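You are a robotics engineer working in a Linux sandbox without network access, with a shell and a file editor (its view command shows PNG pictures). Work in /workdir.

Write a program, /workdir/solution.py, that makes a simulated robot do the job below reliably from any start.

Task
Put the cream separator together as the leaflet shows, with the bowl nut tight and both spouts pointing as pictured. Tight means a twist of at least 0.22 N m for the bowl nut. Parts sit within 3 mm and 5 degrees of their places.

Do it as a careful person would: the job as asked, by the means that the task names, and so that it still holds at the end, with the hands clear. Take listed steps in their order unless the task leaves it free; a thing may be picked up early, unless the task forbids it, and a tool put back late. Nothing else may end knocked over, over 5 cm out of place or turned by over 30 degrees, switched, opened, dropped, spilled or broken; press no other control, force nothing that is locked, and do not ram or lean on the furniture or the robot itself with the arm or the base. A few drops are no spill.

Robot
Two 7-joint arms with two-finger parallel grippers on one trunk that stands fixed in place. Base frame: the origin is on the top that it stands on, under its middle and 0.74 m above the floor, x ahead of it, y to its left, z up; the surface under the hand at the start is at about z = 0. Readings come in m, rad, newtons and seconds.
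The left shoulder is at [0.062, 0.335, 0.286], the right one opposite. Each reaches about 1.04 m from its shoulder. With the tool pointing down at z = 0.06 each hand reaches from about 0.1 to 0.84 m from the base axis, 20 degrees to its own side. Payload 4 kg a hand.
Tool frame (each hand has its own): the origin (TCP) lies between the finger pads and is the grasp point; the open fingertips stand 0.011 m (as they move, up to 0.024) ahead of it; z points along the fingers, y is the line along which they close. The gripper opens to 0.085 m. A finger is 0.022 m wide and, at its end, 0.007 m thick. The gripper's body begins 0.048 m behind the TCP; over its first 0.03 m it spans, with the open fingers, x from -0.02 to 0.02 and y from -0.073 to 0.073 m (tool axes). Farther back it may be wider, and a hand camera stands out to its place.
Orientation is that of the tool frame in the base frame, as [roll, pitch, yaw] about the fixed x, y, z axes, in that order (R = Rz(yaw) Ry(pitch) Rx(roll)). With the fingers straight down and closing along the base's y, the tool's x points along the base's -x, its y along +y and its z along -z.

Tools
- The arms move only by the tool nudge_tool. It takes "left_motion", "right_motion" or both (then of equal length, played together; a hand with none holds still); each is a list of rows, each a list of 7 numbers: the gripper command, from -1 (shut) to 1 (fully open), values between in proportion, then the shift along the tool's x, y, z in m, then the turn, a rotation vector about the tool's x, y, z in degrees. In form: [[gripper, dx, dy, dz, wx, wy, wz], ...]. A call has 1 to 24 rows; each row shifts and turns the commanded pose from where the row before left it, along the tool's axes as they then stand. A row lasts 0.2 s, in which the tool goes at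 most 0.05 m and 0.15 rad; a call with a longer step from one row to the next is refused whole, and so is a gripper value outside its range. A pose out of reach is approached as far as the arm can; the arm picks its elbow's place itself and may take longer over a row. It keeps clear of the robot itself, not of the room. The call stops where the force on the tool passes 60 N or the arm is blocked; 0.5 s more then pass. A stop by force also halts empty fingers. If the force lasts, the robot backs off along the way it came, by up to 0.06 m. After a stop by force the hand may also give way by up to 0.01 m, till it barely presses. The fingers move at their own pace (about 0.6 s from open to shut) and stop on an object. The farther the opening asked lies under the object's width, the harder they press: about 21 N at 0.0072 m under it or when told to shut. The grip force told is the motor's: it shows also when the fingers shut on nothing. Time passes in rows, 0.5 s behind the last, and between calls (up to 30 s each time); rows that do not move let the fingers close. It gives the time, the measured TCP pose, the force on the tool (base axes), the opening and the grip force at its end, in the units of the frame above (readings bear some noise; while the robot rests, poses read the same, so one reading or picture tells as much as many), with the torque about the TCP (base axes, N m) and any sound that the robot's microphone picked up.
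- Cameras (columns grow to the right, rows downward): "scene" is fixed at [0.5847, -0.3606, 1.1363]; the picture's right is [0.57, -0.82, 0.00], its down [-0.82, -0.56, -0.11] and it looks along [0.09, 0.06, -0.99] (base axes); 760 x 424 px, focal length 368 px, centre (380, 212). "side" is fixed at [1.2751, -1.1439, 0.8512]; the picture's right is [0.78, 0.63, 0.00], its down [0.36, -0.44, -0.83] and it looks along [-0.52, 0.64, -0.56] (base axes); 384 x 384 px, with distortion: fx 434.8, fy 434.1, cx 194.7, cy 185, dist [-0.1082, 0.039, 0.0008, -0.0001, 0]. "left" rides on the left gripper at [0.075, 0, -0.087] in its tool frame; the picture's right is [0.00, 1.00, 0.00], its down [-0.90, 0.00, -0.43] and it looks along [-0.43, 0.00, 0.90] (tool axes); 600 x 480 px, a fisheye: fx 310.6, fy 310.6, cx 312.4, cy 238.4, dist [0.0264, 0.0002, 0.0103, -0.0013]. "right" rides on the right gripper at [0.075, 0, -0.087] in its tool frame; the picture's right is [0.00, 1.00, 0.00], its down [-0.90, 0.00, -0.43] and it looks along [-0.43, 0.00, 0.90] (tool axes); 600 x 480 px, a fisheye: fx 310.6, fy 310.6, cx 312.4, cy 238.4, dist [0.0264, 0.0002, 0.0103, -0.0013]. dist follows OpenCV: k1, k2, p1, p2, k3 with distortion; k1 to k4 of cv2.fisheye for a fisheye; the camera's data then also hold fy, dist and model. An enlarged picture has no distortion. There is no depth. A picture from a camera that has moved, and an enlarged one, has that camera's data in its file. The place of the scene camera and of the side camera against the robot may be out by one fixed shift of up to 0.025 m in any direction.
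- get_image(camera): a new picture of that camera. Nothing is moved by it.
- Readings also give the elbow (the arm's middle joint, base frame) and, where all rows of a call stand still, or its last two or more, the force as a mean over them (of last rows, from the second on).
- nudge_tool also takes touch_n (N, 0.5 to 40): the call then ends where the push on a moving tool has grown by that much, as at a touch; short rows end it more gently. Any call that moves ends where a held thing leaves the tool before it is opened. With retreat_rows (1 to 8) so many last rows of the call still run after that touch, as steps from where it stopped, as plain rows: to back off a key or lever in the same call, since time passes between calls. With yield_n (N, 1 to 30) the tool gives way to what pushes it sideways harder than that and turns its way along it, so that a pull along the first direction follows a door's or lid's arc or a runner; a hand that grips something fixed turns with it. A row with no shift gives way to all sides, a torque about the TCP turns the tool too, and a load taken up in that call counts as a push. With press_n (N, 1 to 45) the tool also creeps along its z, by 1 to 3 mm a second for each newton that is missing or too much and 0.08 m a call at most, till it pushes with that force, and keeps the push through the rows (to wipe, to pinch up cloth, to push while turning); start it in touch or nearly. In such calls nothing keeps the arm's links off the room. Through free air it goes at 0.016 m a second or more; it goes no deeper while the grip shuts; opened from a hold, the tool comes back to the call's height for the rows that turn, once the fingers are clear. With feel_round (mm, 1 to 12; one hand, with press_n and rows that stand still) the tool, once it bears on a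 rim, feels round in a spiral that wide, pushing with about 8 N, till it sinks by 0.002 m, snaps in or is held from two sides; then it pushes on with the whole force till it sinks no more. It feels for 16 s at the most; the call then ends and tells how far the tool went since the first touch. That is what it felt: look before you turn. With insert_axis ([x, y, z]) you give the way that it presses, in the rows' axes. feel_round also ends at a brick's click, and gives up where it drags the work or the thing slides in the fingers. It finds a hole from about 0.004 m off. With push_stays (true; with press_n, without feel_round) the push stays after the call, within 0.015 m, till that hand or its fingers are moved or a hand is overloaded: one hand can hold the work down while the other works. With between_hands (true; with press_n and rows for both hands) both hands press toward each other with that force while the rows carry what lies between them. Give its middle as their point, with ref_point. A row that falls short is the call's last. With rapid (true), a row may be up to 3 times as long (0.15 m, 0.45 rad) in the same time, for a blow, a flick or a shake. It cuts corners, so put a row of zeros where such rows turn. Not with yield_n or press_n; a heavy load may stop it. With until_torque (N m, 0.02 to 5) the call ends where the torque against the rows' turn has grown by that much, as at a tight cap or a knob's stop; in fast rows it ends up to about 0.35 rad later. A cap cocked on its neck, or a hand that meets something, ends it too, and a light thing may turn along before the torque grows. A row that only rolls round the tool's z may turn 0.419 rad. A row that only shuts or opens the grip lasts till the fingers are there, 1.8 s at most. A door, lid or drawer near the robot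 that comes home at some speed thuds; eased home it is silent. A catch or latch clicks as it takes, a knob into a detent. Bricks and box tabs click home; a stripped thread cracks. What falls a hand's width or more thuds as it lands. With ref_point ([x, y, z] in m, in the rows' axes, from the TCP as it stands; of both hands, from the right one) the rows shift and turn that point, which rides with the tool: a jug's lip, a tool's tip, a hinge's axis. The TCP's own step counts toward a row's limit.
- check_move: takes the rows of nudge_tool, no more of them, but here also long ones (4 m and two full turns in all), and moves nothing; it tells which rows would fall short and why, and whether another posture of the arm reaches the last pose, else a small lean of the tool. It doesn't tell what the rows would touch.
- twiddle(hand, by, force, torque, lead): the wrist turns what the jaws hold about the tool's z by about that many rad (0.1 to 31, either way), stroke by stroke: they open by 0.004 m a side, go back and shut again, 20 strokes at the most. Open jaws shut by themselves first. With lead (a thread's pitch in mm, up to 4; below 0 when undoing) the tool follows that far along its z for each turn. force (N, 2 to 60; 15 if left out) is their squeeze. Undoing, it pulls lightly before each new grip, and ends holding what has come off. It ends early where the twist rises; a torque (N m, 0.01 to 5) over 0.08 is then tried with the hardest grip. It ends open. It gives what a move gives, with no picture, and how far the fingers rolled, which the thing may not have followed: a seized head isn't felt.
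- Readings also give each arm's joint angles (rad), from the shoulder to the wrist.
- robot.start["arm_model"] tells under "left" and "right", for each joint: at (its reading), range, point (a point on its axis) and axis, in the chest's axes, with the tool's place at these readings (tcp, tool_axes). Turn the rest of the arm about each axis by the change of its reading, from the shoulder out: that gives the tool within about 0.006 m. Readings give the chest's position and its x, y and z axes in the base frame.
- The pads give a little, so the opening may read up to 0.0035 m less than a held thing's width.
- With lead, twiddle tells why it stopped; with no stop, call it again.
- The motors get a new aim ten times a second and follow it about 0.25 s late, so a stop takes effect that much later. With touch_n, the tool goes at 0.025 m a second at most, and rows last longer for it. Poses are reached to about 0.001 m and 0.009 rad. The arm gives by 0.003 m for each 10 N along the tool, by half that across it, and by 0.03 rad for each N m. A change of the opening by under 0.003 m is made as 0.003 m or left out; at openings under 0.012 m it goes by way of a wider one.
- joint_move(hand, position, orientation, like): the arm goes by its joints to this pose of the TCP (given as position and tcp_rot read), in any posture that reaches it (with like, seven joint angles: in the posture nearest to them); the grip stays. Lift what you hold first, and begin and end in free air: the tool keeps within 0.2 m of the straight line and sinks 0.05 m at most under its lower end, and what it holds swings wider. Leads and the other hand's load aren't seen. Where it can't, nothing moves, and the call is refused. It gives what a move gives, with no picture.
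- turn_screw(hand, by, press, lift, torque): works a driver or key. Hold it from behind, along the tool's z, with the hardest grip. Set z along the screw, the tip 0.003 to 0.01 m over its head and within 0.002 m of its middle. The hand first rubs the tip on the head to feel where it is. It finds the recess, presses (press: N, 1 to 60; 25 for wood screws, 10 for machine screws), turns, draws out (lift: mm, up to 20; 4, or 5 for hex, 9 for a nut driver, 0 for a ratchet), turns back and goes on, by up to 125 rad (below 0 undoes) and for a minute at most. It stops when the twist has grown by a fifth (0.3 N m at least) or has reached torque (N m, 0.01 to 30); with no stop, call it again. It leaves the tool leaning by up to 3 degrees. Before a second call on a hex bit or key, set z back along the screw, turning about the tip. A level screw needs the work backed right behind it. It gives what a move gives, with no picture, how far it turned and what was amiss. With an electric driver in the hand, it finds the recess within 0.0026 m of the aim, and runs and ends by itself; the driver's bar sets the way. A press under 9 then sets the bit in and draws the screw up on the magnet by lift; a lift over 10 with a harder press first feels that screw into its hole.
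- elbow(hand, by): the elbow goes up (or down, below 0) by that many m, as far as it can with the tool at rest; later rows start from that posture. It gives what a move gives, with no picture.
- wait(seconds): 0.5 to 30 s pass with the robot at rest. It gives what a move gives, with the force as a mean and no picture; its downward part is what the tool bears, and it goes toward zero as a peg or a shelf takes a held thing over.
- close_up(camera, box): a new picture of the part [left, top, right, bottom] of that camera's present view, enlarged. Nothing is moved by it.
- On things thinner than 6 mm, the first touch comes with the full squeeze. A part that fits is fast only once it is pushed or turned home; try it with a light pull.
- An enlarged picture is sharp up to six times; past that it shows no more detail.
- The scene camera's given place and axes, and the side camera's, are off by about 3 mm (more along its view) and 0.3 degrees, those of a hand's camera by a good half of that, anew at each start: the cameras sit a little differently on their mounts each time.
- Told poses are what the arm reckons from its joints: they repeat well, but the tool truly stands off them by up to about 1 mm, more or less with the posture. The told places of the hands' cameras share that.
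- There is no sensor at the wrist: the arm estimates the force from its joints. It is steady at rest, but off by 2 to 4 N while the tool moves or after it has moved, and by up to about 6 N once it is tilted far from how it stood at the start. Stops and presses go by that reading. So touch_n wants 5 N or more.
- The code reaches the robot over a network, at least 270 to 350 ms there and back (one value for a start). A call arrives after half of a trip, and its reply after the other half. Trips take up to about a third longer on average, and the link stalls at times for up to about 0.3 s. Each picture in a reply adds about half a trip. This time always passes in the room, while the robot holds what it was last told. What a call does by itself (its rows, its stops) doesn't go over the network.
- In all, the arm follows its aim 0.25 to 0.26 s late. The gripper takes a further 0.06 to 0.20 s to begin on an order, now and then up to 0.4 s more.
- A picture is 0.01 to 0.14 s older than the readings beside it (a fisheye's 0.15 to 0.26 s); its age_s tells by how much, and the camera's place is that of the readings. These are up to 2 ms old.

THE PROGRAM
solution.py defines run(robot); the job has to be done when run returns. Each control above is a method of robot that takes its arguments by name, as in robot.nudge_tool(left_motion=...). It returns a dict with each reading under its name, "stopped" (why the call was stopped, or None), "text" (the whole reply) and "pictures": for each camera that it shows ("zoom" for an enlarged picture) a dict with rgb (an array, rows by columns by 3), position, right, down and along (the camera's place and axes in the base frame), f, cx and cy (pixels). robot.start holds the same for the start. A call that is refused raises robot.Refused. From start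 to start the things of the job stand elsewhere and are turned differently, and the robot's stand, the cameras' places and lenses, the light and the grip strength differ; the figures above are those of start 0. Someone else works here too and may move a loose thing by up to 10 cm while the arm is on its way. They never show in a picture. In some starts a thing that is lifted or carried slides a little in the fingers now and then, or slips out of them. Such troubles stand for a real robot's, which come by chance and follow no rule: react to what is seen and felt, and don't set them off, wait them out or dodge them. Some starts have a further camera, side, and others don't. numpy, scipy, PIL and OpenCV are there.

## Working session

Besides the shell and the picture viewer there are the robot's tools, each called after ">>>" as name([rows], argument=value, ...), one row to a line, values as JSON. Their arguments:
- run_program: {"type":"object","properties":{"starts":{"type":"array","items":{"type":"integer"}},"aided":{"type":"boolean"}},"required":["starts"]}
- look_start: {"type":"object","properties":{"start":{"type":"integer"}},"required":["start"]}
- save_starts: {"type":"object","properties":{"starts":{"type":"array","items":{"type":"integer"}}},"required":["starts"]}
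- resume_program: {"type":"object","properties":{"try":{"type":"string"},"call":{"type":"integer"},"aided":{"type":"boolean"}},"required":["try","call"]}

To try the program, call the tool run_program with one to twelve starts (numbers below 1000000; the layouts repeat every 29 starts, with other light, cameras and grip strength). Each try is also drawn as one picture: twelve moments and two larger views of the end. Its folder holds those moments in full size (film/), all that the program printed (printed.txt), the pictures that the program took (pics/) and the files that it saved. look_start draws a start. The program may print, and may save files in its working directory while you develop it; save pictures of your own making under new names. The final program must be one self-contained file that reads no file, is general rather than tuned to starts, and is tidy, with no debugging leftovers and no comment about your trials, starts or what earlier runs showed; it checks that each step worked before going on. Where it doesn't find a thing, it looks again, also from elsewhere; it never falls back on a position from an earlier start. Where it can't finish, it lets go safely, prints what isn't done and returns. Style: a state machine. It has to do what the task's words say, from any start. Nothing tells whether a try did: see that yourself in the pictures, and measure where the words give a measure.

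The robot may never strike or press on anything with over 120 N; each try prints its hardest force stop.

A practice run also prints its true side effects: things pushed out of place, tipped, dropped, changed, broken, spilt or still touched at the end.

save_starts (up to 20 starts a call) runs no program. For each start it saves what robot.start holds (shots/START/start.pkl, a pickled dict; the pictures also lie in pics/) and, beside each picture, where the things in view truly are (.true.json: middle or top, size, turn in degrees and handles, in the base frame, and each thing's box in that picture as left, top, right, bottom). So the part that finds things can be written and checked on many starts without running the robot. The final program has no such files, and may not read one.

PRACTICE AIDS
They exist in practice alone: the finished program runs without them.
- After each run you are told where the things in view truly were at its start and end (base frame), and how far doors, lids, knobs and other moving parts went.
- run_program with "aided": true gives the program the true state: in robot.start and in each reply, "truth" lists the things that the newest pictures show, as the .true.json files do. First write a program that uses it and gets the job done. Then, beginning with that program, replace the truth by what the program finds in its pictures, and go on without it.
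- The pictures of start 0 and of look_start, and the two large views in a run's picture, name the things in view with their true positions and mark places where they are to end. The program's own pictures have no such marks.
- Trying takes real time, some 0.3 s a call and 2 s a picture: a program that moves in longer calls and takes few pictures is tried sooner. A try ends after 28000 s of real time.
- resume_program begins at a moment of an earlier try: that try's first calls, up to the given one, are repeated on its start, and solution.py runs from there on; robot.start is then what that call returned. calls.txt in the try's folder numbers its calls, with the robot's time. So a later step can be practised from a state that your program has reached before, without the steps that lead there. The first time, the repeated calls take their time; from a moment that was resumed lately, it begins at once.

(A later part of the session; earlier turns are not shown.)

View /workdir/v/m.png

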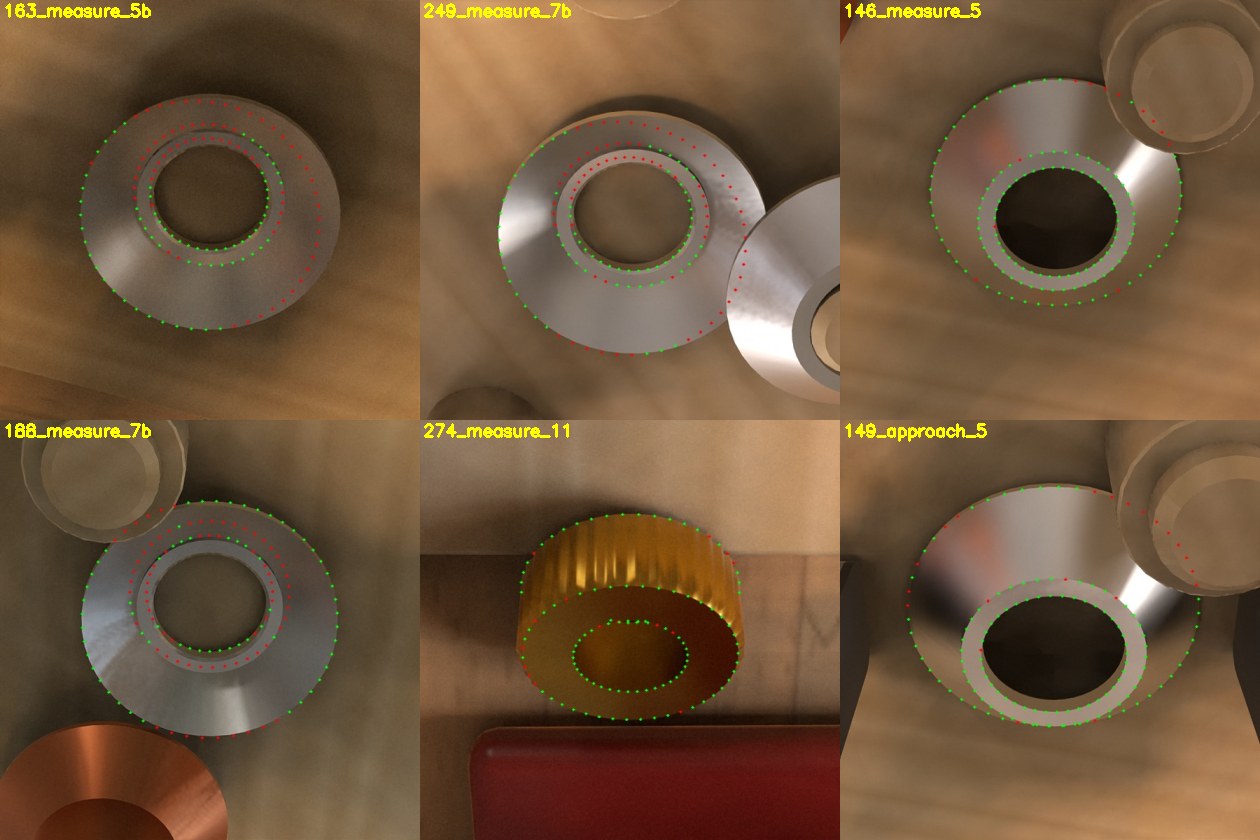

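```bash
cd /workdir && wc -l src/*.py x/*.py && cat src/e_job.py
```

```text
  443 src/a_vision.py
  107 src/b_parts.py
  153 src/c_hand.py
  118 src/d_table.py
  671 src/e_job.py
   44 x/a.py
   20 x/b.py
   88 x/debug.py
   51 x/drop.py
   34 x/e1.py
   28 x/e2.py
   18 x/e3.py
   25 x/e4.py
   27 x/e5.py
   24 x/e6.py
   29 x/e7.py
   34 x/slip.py
    1 x/stop.py
 1915 total


# ----------------------------------------------------------- state machine

PARKS = {"right": (np.array([0.48, -0.50, 0.36]), attitude(135)), "left": (np.array([0.40, 0.40, 0.36]), attitude(135))}
POSTURES = {"right": [0.53, 0.33, 1.13, 1.45, -0.3, 1.55, -2.56], "left": [0.36, 0.66, -0.38, 0.99, 0.23, 1.53, 2.46]}
LOOKOUTS = [("right", -0.62), ("right", -0.41), ("right", -0.19), ("left", 0.0), ("left", 0.21)]
YAWS = range(15, 276, 15)
LEANING_YAWS = range(240, 271, 15)      # these keep a leaning hand's wrist bent
DIP = 0.1           # slope at which the gasket goes on, its far side first
PLAY = 0.6 * MM     # how far a part may be set off the middle of the one below
NUT_TORQUE = 0.35
THREAD_PITCH = 2.0
PATIENCE = 9        # how often a state may be entered for one part


class State(Enum):
    PREPARE = auto()
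    SURVEY = auto()
    CALIBRATE = auto()
    CHOOSE = auto()
    SEARCH = auto()
    LOCATE = auto()
    APPROACH = auto()
    LOOSEN = auto()
    PICK = auto()
    SET_DOWN = auto()
    CARRY = auto()
    ALIGN = auto()
    INSERT = auto()
    TIGHTEN = auto()
    RELEASE = auto()
    VERIFY = auto()
    NUDGE = auto()
    RECOVER = auto()
    GIVE_UP = auto()
    FINISH = auto()
    END = auto()


@dataclass
class Grasp:
    """How a hand takes a part (side: which stretch of a wall), and its yaw when it puts the part down."""
    hand: Hand
    yaw: float
    side: int
    final_yaw: float


class Assembly:
    """The job. Each state is a method of its name that gives the next state."""

    def __init__(self, robot):
        self.robot = robot
        self.right, self.left = Hand(robot, "right"), Hand(robot, "left")
        self.hand = self.right
        self.loose, self.built = [], []
        self.spots = []         # flat places on which parts have stood
        self.index = 0          # the step at hand
        self.part = self.grasp = None
        self.held = None        # the part's pose in the tool's frame
        self.key = None         # the bearing of its tube from the hand's yaw
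        self.failed = None      # the state that was interrupted
        self.tries = Counter()
        self.bad_yaws = []

    def run(self, state=State.PREPARE):
        while state is not State.END:
            self.tries[state] += 1
            if self.tries[State.GIVE_UP] > 3:
                break
            if self.tries[state] > PATIENCE:
                self.tries[State.GIVE_UP] += 1
                state = State.GIVE_UP
            try:
                state = getattr(self, state.name.lower())()
            except (Interrupted, self.robot.Refused):
                self.failed, state = self.failed if state is State.RECOVER else state, State.RECOVER
        missing = [step.name for step in STEPS[self.index:]]
        print("Not done: " + ", ".join(missing) if missing else "The separator is assembled.")

    # -- what is where

    @property
    def step(self):
        step, part = STEPS[self.index], self.part
        if step.shape is GASKET and part in self.loose:
            return LOOSENING if abs(part.pose.foot[2] - LEVELS[2]) < 2 * MM and part.pose.tilt < 5 else step
        return step

    @property
    def stand(self):
        return self.built[0]

    @property
    def guide(self):
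        return next(part for part in self.built if part.shape is self.step.guide)

    @property
    def post(self):
        """The bowl's post, which hides some of each part that is put over it."""
        return [(part.shape, part.pose) for part in self.built if part.shape is BOTTOM]

    @property
    def wanted(self):
        """How many parts of each shape should still lie about."""
        return Counter([STAND] * (not self.built) + [step.shape for step in STEPS[self.index:]])

    def obstacles(self, but=None):
        return np.vstack([part.points() for part in self.built + self.loose if part is not but] + [np.zeros((1, 3))])

    def on_axis(self, height):
        """The place over the guide at a height (mm) above the table, a little toward the stand's middle."""
        guide, middle = self.guide.pose.foot, self.stand.pose.foot
        return at_height(guide + (middle - guide) * PLAY / max(apart(guide, middle), PLAY), height * MM)

    def hover(self):
        """The place of the held part's foot just above all that is built."""
        seat = self.on_axis(0)
        return at_height(seat, headroom(self.obstacles(), seat, self.part.extent + 0.02) + self.margin())

    def margin(self):
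        """How far the held part's foot is kept above things, which allows for it to slide in the fingers."""
        return 0.012 + max(self.held_pose().along(self.part.shape.height)[2] - self.hand.lowest, 0.002)

    def held_pose(self):
        return Pose(self.hand.place + self.hand.axes @ self.held.foot, self.hand.axes @ self.held.axis)

    def pinch(self, pose):
        """The point at which the pads hold the part, when that is at a pose."""
        across = self.hand.axes[:, 1]
        outward = self.grasp.side * unit(across - pose.axis * (across @ pose.axis))
        return pose.along((self.step.tips + 3.5) * MM) + self.step.wall * MM * outward

    def is_on_stand(self, part):
        return apart(part.pose.foot, self.stand.pose.foot) < 0.02

    def shortfall(self):
        """How far the held part is above the end of its way."""
        return self.held_pose().foot[2] - (self.step.seat + self.step.short) * MM

    def is_seated(self, pose):
        step = self.step
        rise = pose.foot[2] - step.seat * MM
        lowest = -1.9 * MM if step.shape is DISC and self.tries[State.RECOVER] else -7 * MM
        return (pose.support > 0.45 and apart(pose.foot, self.guide.pose.foot) < 3 * MM and rise > lowest
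                and rise + step.shape.radius * np.sin(np.radians(pose.tilt)) < 4.5 * MM)

    def tube_error(self, turned):
        return wrap(self.stand.turn + self.step.tube - turned)

    # -- moving about

    def use(self, hand):
        if hand is not self.hand:
            self.fly(*PARKS[self.hand.side])
            self.hand = hand

    def fly(self, place, axes):
        """Takes the working hand to a pose, over everything on the way."""
        hand, points = self.hand, self.obstacles()
        pace = 0.025 if self.held else 0.04
        way, levels = hand.way([(place, axes)], pace), []
        for point, frame in way:
            levels.append(headroom(points, point, 0.075 if frame[2, 2] < -0.9 else 0.16) + 0.044)
            if self.held:
                foot = point + frame @ self.held.foot
                lift = headroom(points, foot, self.part.extent + 0.02) + self.margin() - foot[2]
                levels[-1] = max(levels[-1], point[2] + lift)
        levels = np.minimum(np.maximum.accumulate(levels), np.maximum.accumulate(levels[::-1])[::-1])
        stops = [(at_height(point, max(point[2], level)), frame) for (point, frame), level in zip(way, levels)]
        hand.travel(*stops[int(levels[0] < hand.place[2]):], (place, axes), pace=pace)

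    def rise(self):
        """Takes the working hand straight up, out of what is around it."""
        hand = self.hand
        level = max(headroom(self.obstacles(), hand.place, 0.055) + 0.04, hand.place[2] + 0.02)
        hand.follow(hand.way([(at_height(hand.place, min(level, 0.42)), hand.axes)], 0.012))

    def let_go(self):
        self.held = None
        self.hand.grip((self.step.width + 11) * MM)
        self.rise()
        self.hand.opening = FULLY_OPEN

    def grasp_pose(self, pose, yaw, side):
        """The pose of the TCP for taking the present step's part, which is at a pose."""
        step, frame = self.step, swing(UP, pose.axis)
        if step.lean:
            axes = attitude(yaw, step.lean - np.clip(np.degrees(pose.axis @ heading(yaw)), -12, 12))
        else:
            axes = attitude(yaw) if pose.tilt < 4 else frame @ attitude(yaw)
        tips = pose.along(step.tips * MM) + side * step.wall * MM * frame @ attitude(yaw)[:, 1]
        corner = np.array([np.sign(step.lean) * PAD_WIDTH / 2, 0, fingertips(step.width * MM)])
        return tips - axes @ corner, axes

    def pose_for(self, foot):
        """The pose of the TCP that puts the held part upright, with its foot at a place."""
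        axes = attitude(self.grasp.final_yaw, self.step.lean)
        axis = unit(UP - DIP * self.grasp.side * axes[:, 1]) if self.step.lean else UP
        axes = swing(axes @ self.held.axis, axis) @ axes
        return foot - axes @ self.held.foot, axes

    def plan(self, hand):
        """The hand's grasp of the part with the most room, among those that it can bring where the part has to go."""
        step, part, options = self.step, self.part, []
        others = self.obstacles(part)
        fetched = self.free_spot() - part.pose.foot + 0.13 * UP if hand is self.left else np.zeros(3)
        for yaw in LEANING_YAWS if step.shape is GASKET else YAWS:
            final = 250 if step.lean else yaw
            if step.tube is not None and hand is self.right:
                final = wrap(yaw + self.tube_error(part.turn) - 145) + 145
            for side in (1, -1) if step.wall else (0,):
                place, axes = self.grasp_pose(part.pose, yaw, side)
                reached = hand.reaches(place + 0.08 * UP, axes) and hand.reaches(place + fetched, axes)
                if reached and YAWS[0] <= final <= YAWS[-1]:
                    slope = part.pose.axis @ attitude(yaw)[:, 1]
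                    merit = (min(clearance(others, place, axes, (step.width + 16) * MM), 0.012)
                             - 0.1 * (side * slope if side else abs(slope))
                             - 0.006 * sum(abs(yaw - bad) < 25 for bad in self.bad_yaws)
                             - 1e-4 * max(abs(yaw - 145), abs(final - 145), 95)
                             - 2e-5 * (abs(final - 180) + abs(final - yaw)))
                    options.append((merit, Grasp(hand, yaw, side, final)))
        return max(options, key=lambda option: option[0], default=(0, None))[1]

    def free_spot(self):
        """A flat place within the right hand's reach, with the most room for the part."""
        part, others = self.part, self.obstacles(self.part)

        def room(spot):
            own = part.points() - part.pose.foot + spot.pose.foot
            return min(np.hypot(*(others - point)[:, :2].T).min() for point in own)

        spots = [spot for spot in self.spots if spot.shape.radius >= min(part.shape.radius, 0.05)
                 and self.right.reaches(spot.pose.along(0.12), DOWN)]
        return max(spots, key=room, default=part).pose.foot

    # -- looking

    def picture_of(self, part, margin):
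        return self.hand.view(part.middle, 1.1 * np.hypot(part.shape.radius, part.shape.height / 3) + margin)

    def measure_tube(self, part, spread=180):
        """Measures the bearing of a spout's tube; tells whether it showed."""
        return measure_turn(self.picture_of(part, part.extent - part.shape.radius), part, spread=spread)

    def look_at(self, part, yaw, distance=0.14, margin=8 * MM):
        """Goes above a part and takes a picture of it."""
        axes = attitude(yaw)
        place = self.hand.stance(part.top, axes, max(distance, 2.0 * part.extent))
        place[2] = max(place[2], headroom(self.obstacles(), place, 0.075) + 0.044)
        self.fly(place, axes)
        return self.picture_of(part, margin)

    def scan(self, lookout, yaw):
        """What may be seen of the wanted parts on a stretch of the table."""
        side, y = lookout
        self.use(self.right if side == "right" else self.left)
        self.fly(self.hand.stance(np.array([0.55, y, 0]), attitude(yaw), 0.42, 5), attitude(yaw))
        return [sighting for x in (0.45, 0.65)
                for sighting in sightings(self.hand.view(np.array([x, y, 0.02]), 0.17), self.wanted)]

    def look_round(self, lost, yaw):
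        """What may be seen of a part, standing or fallen, round about the place where it was last."""
        centre, axes = at_height(lost.pose.foot, 0.02), attitude(yaw)
        self.use(self.right if self.right.reaches(self.right.stance(centre, axes, 0.34, 5), axes) else self.left)
        self.fly(self.hand.stance(centre, axes, 0.34, 5), axes)
        view = self.hand.view(centre, 0.16)
        seen = sightings(view, {lost.shape: self.wanted[lost.shape]})
        return seen + fallen_sightings(view, lost.shape, centre) if lost.shape in TIPPY else seen

    def measure(self, part):
        """Measures a loose part anew from where the hand is; tells whether it was there."""
        shape, view = part.shape, self.picture_of(part, 12 * MM)
        pose = view.fit(shape, [part.pose], reach=12 * MM, depth=15 * MM, lean=3.0, behind=self.post)
        if shape is GASKET or pose.support < 0.7:
            tipped = view.fit_tipped(shape, Pose(part.pose.foot), part.pose.foot, 12 * MM, 14 * MM, 40, self.post)
            pose = max(pose, tipped, key=lambda pose: pose.support)
        level, flat = LEVELS[np.abs(LEVELS - pose.foot[2]).argmin()], pose
        if abs(level - pose.foot[2]) < 3 * MM and pose.tilt < 3:
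            flat = view.fit(shape, [Pose(at_height(pose.foot, level))], 2 * MM, 0, slack=0.3 * MM, lean=0.3)
            flat = Pose(at_height(flat.foot, level), support=flat.support)
        if max(credit(view, shape, pose), credit(view, shape, flat)) < 0.45:
            return False
        pose = flat if flat.support > pose.support - 0.15 else pose
        part.pose = pose
        if shape in SPOUTS:
            self.measure_tube(part)
        return True

    def measure_held(self):
        """The pose of the part in the fingers, in which it may have drooped, slid or tipped."""
        shape, told = self.part.shape, self.held_pose()
        seen, pinch = Part(shape, told), self.pinch(told)
        view = self.picture_of(seen, 6 * MM)
        if self.step.lean:
            return view.fit_tipped(shape, told, pinch, 5 * MM, 0, pinch=pinch)
        pose = view.fit(shape, [told], reach=6 * MM, slack=2 * MM, lean=3.0)
        if pose.support > 0.62:
            return pose
        view = self.picture_of(seen, 20 * MM)
        slides = [Pose(told.along(-slide), told.axis) for slide in np.arange(0, self.margin(), 8 * MM)]
        shifted = max(view.fit(shape, slides, reach=8 * MM, lean=5.0),
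                      view.fit_tipped(shape, told, pinch, 15 * MM, 15 * MM), key=lambda pose: pose.support)
        return shifted if shifted.support > pose.support + 0.12 else pose

    def measure_guide(self):
        """Measures the part that the held one is centred on; tells whether it showed."""
        guide = self.guide
        behind = [(part.shape, part.pose) for part in self.built if part is not guide]
< truncated lines 331-388 >
...AND.height)))
        if len(seen) < 3:
            self.built = []
            return State.SURVEY
        self.right.mount += solve_mount(seen, STAND.height)
        for yaw in (270, 225, 180):
            view = self.look_at(stand, yaw, 0.2, margin=0.05)
            pose = view.fit(STAND, [stand.pose], reach=0.01, lean=0.3)
            if pose.support > 0.4:
                stand.pose = pose
                if measure_turn(view, stand):
                    return State.CHOOSE
        return State.CALIBRATE

    def choose(self):
        """Chooses the part for the step at hand."""
        if self.index == len(STEPS):
            return State.FINISH
        if self.hand.joints[5] < 0:
            self.unwind(self.hand)
        shape = STEPS[self.index].shape
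        parts = [part for part in self.loose if part.shape is shape]
        self.part = min(parts, key=lambda part: apart(part.pose.foot, self.stand.pose.foot),
                        default=Part(shape, Pose(self.stand.pose.foot)))
        return State.LOCATE if parts else State.SEARCH

    def search(self):
        """Looks for a part that isn't where it was: first near there, then all over the table, then from elsewhere."""
        lost, round_ = self.part, self.tries[State.SEARCH]
        self.loose = [part for part in self.loose if part is not lost]
        yaw = 135 if round_ % 2 else 200
        near = sort_out(self.look_round(lost, yaw), Counter([lost.shape]), self.built + self.loose)
        if near and round_ % 3:
            self.loose += near
            return State.CHOOSE
        seen = [(0.5, part) for part in self.loose + near]
        for number, lookout in enumerate(sorted(LOOKOUTS, key=lambda lookout: abs(lookout[1] - lost.pose.foot[1]))):
            seen += self.scan(lookout, 90 if round_ % 2 else 180)
            self.loose = sort_out(seen, self.wanted, self.built)
            if number + 1 >= round_ and sum(part.shape is lost.shape for part in self.loose) == self.wanted[lost.shape]:
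                return State.CHOOSE
        if self.tries[State.CARRY] and not self.tries[State.VERIFY]:
            return State.VERIFY
        return State.CHOOSE if round_ < 5 else State.GIVE_UP

    def locate(self):
        """Goes above the part, measures it and decides how to take it."""
        step, part = self.step, self.part
        self.grasp = self.plan(self.right) or self.plan(self.left)
        if not self.grasp:
            return State.GIVE_UP
        self.use(self.grasp.hand)
        hand, axes = self.hand, attitude(self.grasp.yaw)
        hand.opening = FULLY_OPEN
        height = 0.045 + 0.6 * step.wall * MM + 0.015 * min(self.tries[State.SEARCH], 2)
        self.fly(part.top + height * UP + self.grasp.side * step.wall * MM * axes[:, 1], axes)
        if not self.measure(part):
            return State.SEARCH
        self.grasp = self.plan(hand)
        return State.APPROACH if self.grasp else State.LOCATE

    def approach(self):
        """Lowers the open fingers round the part, and checks that it is between them."""
        step, part, hand = self.step, self.part, self.hand
        place, axes = self.grasp_pose(part.pose, self.grasp.yaw, self.grasp.side)
        hand.opening = min((step.width + 14) * MM, FULLY_OPEN)
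        above = place + UP * (part.shape.height - step.tips * MM + 0.012)
        if hand.is_at(above, axes, 0.08, 17):
            hand.travel((at_height(above, max(above[2], hand.place[2] - 0.01)), axes), (above, axes))
        else:
            self.fly(above, axes)
        hand.settle(above, axes, 2 * MM)
        if not hand.feel(place):
            hand.settle(place, axes, 1.2 * MM)
        if not hand.is_at(place, axes, 4 * MM, 3):
            raise Interrupted("something is in the fingers' way")
        if self.tries[State.APPROACH] % 3:
            view = self.picture_of(part, 5 * MM)
            pose = view.fit(part.shape, [part.pose], reach=6 * MM, depth=0, slack=2 * MM, lean=3.0)
            if pose.support < 0.35 or apart(pose.foot, part.pose.foot) > 3.5 * MM:
                self.rise()
                return State.LOCATE
        return State.LOOSEN if step is LOOSENING else State.PICK

    def loosen(self):
        """The gasket is too soft to carry by its outside, and its peg fills it. It is
        raised and set down off the peg's middle, which lays a stretch of its wall free."""
        part, hand = self.part, self.hand
        aside = hand.axes[:, 1]
        tipping, pivot = turn(np.cross(UP, aside), 9), part.pose.foot + 22 * MM * aside
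        hand.grip(57.5 * MM)
        raised, axes = pivot + tipping @ (hand.place - pivot) - 0.3 * MM * UP, tipping @ hand.axes
        for place in (raised, raised + 5.7 * MM * aside - 2 * MM * UP):
            hand.follow(hand.way([(place, axes)], 3 * MM))
        hand.grip(FULLY_OPEN)
        part.pose = Pose(part.pose.foot + 6 * MM * aside - 0.5 * MM * UP, tipping @ UP)
        return State.LOCATE

    def pick(self):
        """Shuts the fingers, checks their opening and lifts the part."""
        step, part, hand = self.step, self.part, self.hand
        hand.grip(0)
        if not max(step.width - 5, 1.5) * MM < hand.width < (step.width + 5) * MM:
            self.let_go()
            self.bad_yaws.append(self.grasp.yaw)
            return State.LOCATE
        foot = (part.pose.foot - hand.place) @ hand.axes
        foot[1] -= (self.pinch(part.pose) - hand.place) @ hand.axes[:, 1]
        self.held, hand.hold = Pose(foot, part.pose.axis @ hand.axes), hand.width
        self.key = part.turn - hand.yaw
        self.loose.remove(part)
        if part.shape is NUT and self.is_on_stand(part) and self.shortfall() < 2 * MM:
            return State.TIGHTEN
        hand.travel((hand.place + 0.03 * UP, hand.axes), pace=0.008)
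        return State.CARRY

    def set_down(self):
        """Sets the held part down: near the right hand if the left one has fetched it, else where it came from."""
        hand, part = self.hand, self.part
        foot = self.free_spot() if hand is self.left else part.pose.foot
        self.grasp.final_yaw = self.grasp.yaw
        place, axes = self.pose_for(foot)
        self.fly(place + 0.03 * UP, axes)
        hand.feel(place - 5 * MM * UP, 2.5 * MM)
        part.pose = Pose(foot)
        self.loose.append(part)
        self.let_go()
        return State.CHOOSE

    def carry(self):
        """Takes the part above the stand and measures where it has to go."""
        step, hand = self.step, self.hand
        if hand is self.left:
            return State.SET_DOWN
        if step.tube is not None:
            self.grasp.final_yaw += self.tube_error(self.key + self.grasp.final_yaw)
        place, axes = self.pose_for(self.hover())
        if step.wall and not step.lean:
            place = at_height(hand.stance(self.guide.top, axes, 0.2, 6), place[2] + 0.01)
        self.fly(place, axes)
        if not self.measure_guide() and self.follow_stand():
            return State.CARRY
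        return State.ALIGN

    def align(self):
        """Measures how the part sits in the fingers, and sets it upright above its place."""
        step, hand = self.step, self.hand
        if step.wall and not step.lean:
            place, axes = self.pose_for(self.hover())
            hand.travel((at_height(place, hand.place[2]), axes), pace=0.02)
        seen = Part(step.shape, self.measure_held(), self.key + hand.yaw)
        if seen.pose.support < 0.35:
            return State.SET_DOWN
        self.held = Pose((seen.pose.foot - hand.place) @ hand.axes, seen.pose.axis @ hand.axes)
        if step.tube is not None and self.measure_tube(seen, spread=6):
            self.key = seen.turn - hand.yaw
            self.grasp.final_yaw += self.tube_error(self.key + self.grasp.final_yaw)
        place, axes = self.pose_for(self.hover())
        if Pose(place, -axes[:, 2]).tilt > abs(step.lean) + 20:
            return State.SET_DOWN
        hand.travel((place, axes), pace=0.02)
        return State.INSERT

    def insert(self):
        """Lowers the part by touch. If it stops short, it is eased in, or else lifted and measured again."""
        step, hand = self.step, self.hand
        gate, axes = self.pose_for(self.on_axis(step.gate + 4))
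        end = self.pose_for(self.on_axis(step.seat + step.short))[0]
        if step.shape is GASKET:
            self.hook_on(gate, end, axes)
        elif not hand.feel(gate):
            hand.settle(gate, axes, 0.6 * MM)
            hand.feel(end - 0.02 * UP, 2 * MM)
        if self.shortfall() > 4 * MM and not step.wall:
            self.ease_in(end - 7 * MM * UP)
        if self.shortfall() > 4 * MM:
            hand.travel((at_height(hand.place, self.pose_for(self.hover())[0][2]), hand.axes), pace=0.012)
            return State.CARRY if self.tries[State.INSERT] % 3 else State.SET_DOWN
        return State.TIGHTEN if step.shape is NUT else State.RELEASE

    def hook_on(self, gate, end, axes):
        """Lowers the gasket's far side behind the bowl's spigot, and draws it up against that."""
        hand, near = self.hand, self.grasp.side * unit(at_height(axes[:, 1], 0))
        if not hand.feel(gate - 1.5 * MM * near):
            hand.settle(gate - 1.5 * MM * near, axes, 0.6 * MM)
            hand.feel(end - 1.5 * MM * near, 2 * MM)
            hand.settle(at_height(end + 0.7 * MM * near, hand.place[2]), axes, 0.6 * MM)

    def ease_in(self, end):
        """Feels round for the opening. The bowl bottom is turned until its square socket drops onto the spindle."""
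        hand = self.hand
        for roll in (2.2, 2.2, 0, -2.2, -2.2) if self.step.shape is BOTTOM else (0,):
            if self.shortfall() > 4 * MM:
                if roll:
                    hand.play([hand.row(rotation=(0, 0, roll))] * 24, press_n=6, until_torque=0.15)
                else:
                    hand.play([hand.row()] * 3, press_n=10, feel_round=3)
                hand.feel(at_height(hand.place, end[2]), 2 * MM)

    def tighten(self):
        """Screws the nut down until its twist has risen to the torque."""
        hand = self.hand
        hand.hold = None
        for _ in range(6):
            stop = hand.read(self.robot.twiddle(hand=hand.side, by=31, lead=THREAD_PITCH, torque=NUT_TORQUE))
            if "torque asked for" in stop:
                return State.RELEASE
        self.let_go()
        return State.GIVE_UP

    def release(self):
        self.part.pose = Pose(self.on_axis(self.step.seat))
        self.loose.append(self.part)
        self.let_go()
        return State.VERIFY

    def verify(self):
        """Checks that the part sits in its place. One that sits askew is taken off again."""
        step, part = self.step, self.part
        self.use(self.right)
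        seat, found = Pose(self.on_axis(step.seat)), []
        if part not in self.loose:
            self.loose.append(part)
        first = float(np.clip(self.hand.yaw, 60, 240))
        for yaw in (first, first + (80 if first < 160 else -80)):
            part.pose = seat
            view = self.look_at(part, yaw)
            pose = view.fit(part.shape, [seat], reach=8 * MM, depth=12 * MM, lean=5.0, behind=self.post)
            pose.support = credit(view, part.shape, pose)
            if pose.support < 0.6 or not self.is_seated(pose):
                higher, span = self.on_axis((step.seat + step.gate) / 2), (step.gate - step.seat + 10) * MM
                askew = view.fit_tipped(part.shape, Pose(higher), higher, 12 * MM, span / 2, behind=self.post)
                askew.support = credit(view, part.shape, askew)
                pose = askew if askew.support > pose.support + 0.1 else pose
            part.pose = pose
            pointing = step.tube is None or (self.measure_tube(part) and abs(self.tube_error(part.turn)) < 3)
            if self.is_seated(pose) and pointing:
                part.pose = Pose(at_height(pose.foot, step.seat * MM))
                self.loose.remove(part)
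                self.built.append(part)
                self.index += 1
                self.tries.clear()
                self.bad_yaws.clear()
                return State.CHOOSE
            found.append(pose)
        part.pose = max(found, key=lambda pose: pose.support)
        disc_below = step.shape is DISC and part.pose.foot[2] < (step.seat - 1.9) * MM
        if part.pose.support < 0.45 or disc_below:
            return State.SEARCH
        return State.NUDGE if step.shape is GASKET else State.LOCATE

    def nudge(self):
        """A gasket hangs askew on the bowl's spigot. The shut fingers push its low side toward the middle."""
        hand, pose, seat = self.hand, self.part.pose, self.on_axis(self.step.seat + 1)
        low, others, options = bearing(pose.foot - seat + 0.02 * pose.axis), self.obstacles(self.part), []
        for aside in range(-60, 61, 15):
            outward, axes = heading(low + aside), attitude(wrap(low + aside - 145, 180) + 145)
            end = seat + (GASKET.radius - 1 * MM + PAD_WIDTH / 2) * outward + fingertips(0) * UP
            start = end + (apart(pose.foot, seat) + 4 * MM) * outward - 1.5 * MM * UP
            options.append((min(clearance(others, start, axes, 0), 2 * MM) - 1e-5 * abs(aside), start, end, axes))
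        _, start, end, axes = max(options, key=lambda option: option[0])
        hand.opening = 0.0
        self.fly(start + 0.025 * UP, axes)
        if not hand.feel(start):
            hand.settle(start, axes, 0.6 * MM)
        if hand.is_at(start, axes, 2.5 * MM, 3):
            hand.feel(end, 1 * MM)
            hand.travel((hand.place + 3 * MM * unit(start - end) + 0.012 * UP, axes), pace=0.006)
        self.rise()
        hand.opening = FULLY_OPEN
        return State.VERIFY

    def recover(self):
        """After a move that ended early: draws back and tries again, or looks for a part that has slipped out."""
        hand = self.hand
        if self.held and not hand.hold:
            self.part.pose = self.held_pose()
            self.let_go()
            return State.VERIFY if self.is_on_stand(self.part) else State.SEARCH
        self.rise()
        if self.held:
            return self.failed if self.failed in (State.SET_DOWN, State.GIVE_UP) else State.CARRY
        hand.opening = FULLY_OPEN
        if self.tries[State.RECOVER] % 3 == 0:
            self.unwind(hand)
        if self.failed in (State.LOCATE, State.APPROACH, State.LOOSEN, State.PICK, State.SET_DOWN):
            self.bad_yaws.append(self.grasp.yaw)
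            return State.VERIFY if self.is_on_stand(self.part) else State.CHOOSE
        return State.VERIFY if self.failed in (State.RELEASE, State.NUDGE) else self.failed

    def give_up(self):
        """Puts down what is in the hand."""
        if self.held:
            self.set_down()
        return State.FINISH

    def finish(self):
        """Takes the hand clear of the work."""
        self.fly(*PARKS[self.hand.side])
        return State.END


def run(robot):
    Assembly(robot).run()
```

```bash
cd /workdir && cat src/b_parts.py src/d_table.py
```

```text
# ------------------------------------------------------------------- parts

def vessel(height, inside):
    """Cross-section of a part with a skirt, that stacks on the rim of the one below."""
    return [(55, 0), (58, 0), (58, 12), (53.8, 12), (53.8, height), (51.8, height), *inside, (55, 10)]


STAND = Shape([(0, 60), (54, 60), (54, 81.5), (48.8, 81.5), (48.8, 70), (12, 70), (12, 75.5), (0, 75.5)],
              rings=[(53.6, 81.5), (48.8, 81.5), (11.8, 75.5)], colour="red", patches=[(30, 70), (51, 81.5)])
BOTTOM = Shape([(0, 0), (31, 0), (31, 7), (25, 7), (25, 14), (23.5, 15), (8, 15), (8, 85), (6.4, 87), (0, 87)],
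               rings=[(30.6, 7), (23.4, 15.2), (25, 14), (6.4, 86.8), (31, 1)], walls=[(8, 22, 72)],
               colour="steel", patches=[(17, 15)])
GASKET = Shape([(25.7, 0), (30.5, 0), (30.5, 4), (25.7, 4)],
               rings=[(30.4, 3.5), (26, 3.4), (25.6, 0.6), (30.4, 0.6)], colour="black", patches=[(28.2, 4)])
DISTRIBUTOR = Shape([(8.6, 0), (23.5, 0), (23.5, 2), (14, 12.4), (10.8, 12.4), (10.8, 42.5), (9.6, 44.5), (8.6, 44.5)],
                    rings=[(23.4, 2.2), (14, 12.4), (8.6, 44.4), (9.6, 44.5)], walls=[(10.8, 16, 40)],
                    colour="brass", patches=[(19, 7)])
DISC = Shape([(22, 0), (24.5, 0), (24.5, 1.7), (14.4, 12), (11.4, 12), (11.4, 10.5)],
             rings=[(24.4, 1.7), (14.4, 12), (11.4, 12)], colour="steel", patches=[(19.5, 6.8)])
COPPER = Shape([(22, 0), (24.5, 0), (24.5, 2), (14.5, 12.5), (14.5, 24.7), (11.4, 24.7), (11.4, 10.5)],
               rings=[(24.4, 2), (14.4, 24.7), (11.4, 24.7)], colour="copper", patches=[(19.5, 7.3)])
HOOD = Shape([(26, 0), (30, 0), (30, 34), (18.6, 47.6), (18.6, 57.4), (8.6, 57.4), (8.6, 54), (15, 54), (15, 46),
              (26, 33)],
             rings=[(8.6, 57.4), (17.8, 57.4), (29.8, 33.8), (29.8, 0.8)], walls=[(29.9, 4, 30)],
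             colour="steel", patches=[(13, 57.4), (24, 41.2)])
NUT = Shape([(8.4, 0), (17, 0), (17, 13), (15.8, 14.2), (8.4, 14.2)],
            rings=[(8.45, 14.1), (15.9, 14.1), (8.4, 0.3), (16.9, 1.2)], colour="brass", patches=[(12, 14.2)])
SKIM = Shape(vessel(46, [(51.8, 13), (38, 13), (34.7, 30.3), (32.8, 30.3), (35, 10)]),
             rings=[(51.5, 45.1), (53.3, 45.1), (34.6, 29.1), (32.8, 30.2), (57.3, 10.5)],
             colour="blue", patches=[(44, 13), (51.8, 38)])
CREAM = Shape(vessel(60, [(51.6, 12), (36, 12), (24, 34.8), (21.8, 34.8), (34, 10)]),
              rings=[(51.3, 60), (53, 60), (23.9, 34.2), (21.7, 34.2), (57.6, 1)],
              colour="cream", patches=[(44, 12), (51.6, 50)])
CHAMBER = Shape(vessel(36, [(51.8, 11.5), (26, 11.5), (26, 15.3), (24, 15.3), (24, 11.5), (3.7, 11.5), (3.7, 10)]),
                rings=[(52, 34.6), (53.1, 35.7), (3.8, 10.3), (24, 14.6), (25.8, 14.2), (56.6, 10.4)],
                colour="steel", patches=[(38, 11.5)])
FLOAT = Shape([(0, 0), (22, 0), (22, 11), (6, 11), (6, 23), (0, 23)],
              rings=[(21.7, 11), (5.9, 22), (21.9, 3)], walls=[(6, 13, 21)], colour="white", patches=[(15, 11)])
TANK = Shape([(55, 0), (58, 0), (58, 12), (76.5, 35), (76.5, 69.6), (73.5, 69.6), (73.5, 36), (54, 11.5), (10.2, 11.5),
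              (10.2, 31), (8, 31), (6, 25), (6, 10), (55, 10)],
             rings=[(73.5, 69.6), (76.5, 69.6), (54, 11.5), (10.2, 31), (8, 31)], colour="steel", patches=[(35, 11.5)])
PLUG = Shape([(0, 0), (5, 0), (5, 63), (11, 63), (11, 77), (8, 80), (0, 80)],
             rings=[(10.8, 76.2), (10.7, 62.8)], walls=[(11, 64, 75), (5, 22, 55)], colour="black", patches=[(5, 80)])

# Straight edges of the stand's base plate, with its front (away from the crank) along x.
PLATE = np.array([[(61.7, -62, 7), (61.7, 62, 7)], [(56, 67.8, 7), (-78, 67.8, 7)], [(56, -67.8, 7), (-78, -67.8, 7)],
                  [(-84, -62, 7), (-84, -45, 7)], [(-84, 62, 7), (-84, 45, 7)]]) * MM
# The tops of its spindle, its gear housing and its crank.
GEARS = np.array([(0, 0, 96)] + [(x, y, 100) for x in (-55, -70, -85) for y in (-42, -20, 0, 20, 42)]
                 + [(x, y, 95) for x in (-95, -120, -150) for y in (-45, 0, 45)]) * MM
# The middle line of a spout's tube.
TUBE = np.array([(62, 0, 20.5), (104, 0, 14)]) * MM
TUBE_RADIUS = 7.5 * MM


def tube_edges(eye):
    """The two sides of a spout's tube as the eye sees them, with the tube along x."""
    side = unit(np.cross(TUBE[1] - TUBE[0], eye - TUBE[0])) * TUBE_RADIUS
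    return np.array([TUBE + side, TUBE - side])


COLOURS = {
    "red": lambda red, blue, light: red > 0.45,
    "copper": lambda red, blue, light: red > 0.35 and blue < -0.3,
    "brass": lambda red, blue, light: blue < -0.25,
    "steel": lambda red, blue, light: red < 0.45 and blue > -0.7,
    "white": lambda red, blue, light: red < 0.4 and blue > -0.5 and light > 4.2,
    "cream": lambda red, blue, light: red < 0.4 and blue < -0.1,
    "blue": lambda red, blue, light: blue > red + 0.1,
    "black": lambda red, blue, light: red < 0.45 and blue > -0.6 and light < 4.7,
}


@dataclass(frozen=True)
class Step:
    """One picture of the leaflet. Heights are those of the part's foot above the table, in mm."""
    name: str
    shape: Shape
    seat: float             # where it ends
    gate: float             # where it begins to fit closely
    guide: Shape = STAND    # what it is centred on
    width: float = 0.0      # thickness between the pads
    tips: float = 0.0       # height of the fingertips above its foot
    wall: float = 0.0       # radius of the wall, for a part that is taken by its wall
    lean: float = 0.0       # degrees by which the hand leans to pass the bowl's post
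    tube: float = None      # degrees from the stand's front to the spout's tube
    short: float = 0.0      # how far above its seat the hand's straight way ends


LOOSENING = Step("gasket", GASKET, 83, 92, width=61, tips=-2.5)
STEPS = [
    Step("bowl bottom", BOTTOM, 76.3, 96, width=16, tips=28),
    Step("gasket", GASKET, 83, 92, width=5.5, tips=-1.5, wall=28, lean=-50, short=7.5),
    Step("distributor", DISTRIBUTOR, 90.3, 163, width=21.6, tips=17),
    *[Step(f"cone disc {n + 1}", DISC, 94 + 3.25 * n, 135, width=49, tips=-3, short=4) for n in range(6)],
    Step("top disc", COPPER, 113.3, 135, width=29, tips=14.5),
    Step("hood", HOOD, 86.8, 125, width=60, tips=18),
    Step("bowl nut", NUT, 144, 163, width=34, tips=3, short=11.6),
    Step("skim milk spout", SKIM, 73.9, 82, width=3, tips=34, wall=52.7, tube=-55),
    Step("cream spout", CREAM, 112.2, 120, SKIM, width=3, tips=42, wall=52.5, tube=55),
    Step("float chamber", CHAMBER, 163.7, 172, CREAM, width=3, tips=19, wall=52.7),
    Step("float", FLOAT, 174.6, 179, CHAMBER, width=12, tips=13),
    Step("tank", TANK, 190.3, 200, CHAMBER, width=4, tips=46, wall=75),
    Step("plug", PLUG, 203, 223, TANK, width=22, tips=62),
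]


# ------------------------------------------------------------------- table

LEVELS = np.array([0.0, 10.0, 22.5]) * MM   # the table, the trays, the pegs
SPOUTS = (SKIM, CREAM)
TIPPY = (GASKET, DISTRIBUTOR, DISC, COPPER, NUT, FLOAT)     # light parts, that may come to lie aslant


@dataclass(eq=False)
class Part:
    """A part that has been seen. Its turn is the bearing of a spout's tube or of the stand's front."""
    shape: Shape
    pose: Pose
    turn: float = 0.0

    @property
    def middle(self):
        return self.pose.along(self.shape.height / 2)

    @property
    def top(self):
        return self.pose.along(self.shape.height)

    @property
    def extent(self):
        """Radius about its axis within which all of it lies."""
        return TUBE[1, 0] + TUBE_RADIUS if self.shape in SPOUTS else self.shape.radius

    def points(self):
        """Points all over it."""
        points = [circle(radius, z, int(12 + 600 * self.shape.radius)) for radius, z in self.shape.section]
        if self.shape is STAND:
            points.append(GEARS)
        if self.shape in SPOUTS:
            points += [np.linspace(*TUBE, 8) + np.array([0.003, y, TUBE_RADIUS]) for y in (-TUBE_RADIUS, TUBE_RADIUS)]
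        return self.pose.foot + np.vstack(points) @ (swing(UP, self.pose.axis) @ turn(UP, self.turn)).T


def credit(view, shape, pose):
    """How well a picture bears out a part at a pose: its edges' support, less for a wrong colour
    and for a part that shows only in part."""
    frame = swing(UP, pose.axis)
    points = pose.foot + shape.outline((view.eye - pose.foot) @ frame)[0] @ frame.T
    tint = view.tint(shape, pose)
    coloured = tint is not None and COLOURS[shape.colour](*tint)
    return pose.support * min(1.0, view.clear(points).mean() + 0.25) * (1.0 if coloured else 0.6)


def measure_turn(view, part, spread=180):
    """Measures the bearing of a spout's tube or of the stand's front, within spread
    degrees of what it was; tells whether it showed."""
    lines = PLATE if part.shape is STAND else tube_edges
    behind = [(part.shape, part.pose)]
    rough, _ = view.best_turn(lines, part.pose, part.turn + np.arange(-spread, spread, 1.5), behind)
    if part.shape is STAND:
        back = np.linspace((-76, -55, 7), (-76, 55, 7), 12) * MM
        rough = max((rough, rough + 180), key=lambda angle: log_colour(
            sample(view.rgb, view.pixels(part.pose.foot + back @ turn(UP, angle).T)))[0])
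    angle, share = view.best_turn(lines, part.pose, rough + np.arange(-11, 11, 0.25), behind)
    if share > 0.3:
        part.turn = wrap(angle)
    return share > 0.3


def sightings(view, wanted):
    """What a picture may show of the wanted parts (shape: count), as (credit, part)."""
    plan, found = Plan(view), []
    for shape, count in wanted.items():
        for guesses in plan.search(shape, LEVELS[:1] if shape is STAND else LEVELS, 5 + count):
            part = Part(shape, view.fit(shape, guesses, reach=2 * MM, depth=0, slack=1.5 * MM))
            merit = credit(view, shape, part.pose)
            if merit > 0.5:
                if shape in (STAND, *SPOUTS):
                    measure_turn(view, part)
                found.append((merit, part))
    return found


def fallen_sightings(view, shape, centre):
    """What a picture may show, round about a point, of a part that has fallen, as (credit, part)."""
    found = []
    for offset in product(np.arange(-0.1, 0.11, 0.05), repeat=2):
        foot = at_height(centre[:2] + offset, 0.02)
        pose = view.fit(shape, Pose(foot).tipped(foot, 36, 12), reach=0.027, depth=0, slack=0.01, lean=10.0)
        found.append((credit(view, shape, pose), Part(shape, pose)))
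    return [sighting for sighting in found if sighting[0] > 0.5]


def sort_out(seen, wanted, known):
    """The likeliest of the sightings, no more than are wanted, clear of each other and of the known parts."""
    found = []
    for _, part in sorted(seen, key=lambda sighting: -sighting[0]):
        taken = sum(other.shape is part.shape for other in found)
        free = all(apart(part.middle, other.middle) > 0.75 * max(part.shape.radius, other.shape.radius) + 5 * MM
                   for other in [*known, *found])
        if free and taken < wanted[part.shape]:
            found.append(part)
    return found


def clearance(points, place, axes, opening):
    """The least gap between the points and a gripper that comes straight down to a pose."""
    points = points[np.hypot(*(points - place + 0.1 * axes[:, 2])[:, :2].T) < 0.2]
    gaps = [1.0]
    for drop in np.arange(0, 0.081, 0.02):
        local = (points - place - drop * UP) @ axes
        for low, high in gripper_boxes(opening):
            outside = np.maximum(low - local, local - high)
            gap = np.linalg.norm(np.maximum(outside, 0), axis=1) + np.minimum(outside.max(1), 0)
            gaps.append(gap.min(initial=1.0))
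    return min(gaps)


def headroom(points, place, radius):
    """The height above which something of this radius, under a gripper, is clear of the points round a place."""
    off = np.hypot(*(points - place)[:, :2].T)
    return float(np.max(points[:, 2] - 1.5 * np.maximum(off - radius, 0), initial=0.04))
```

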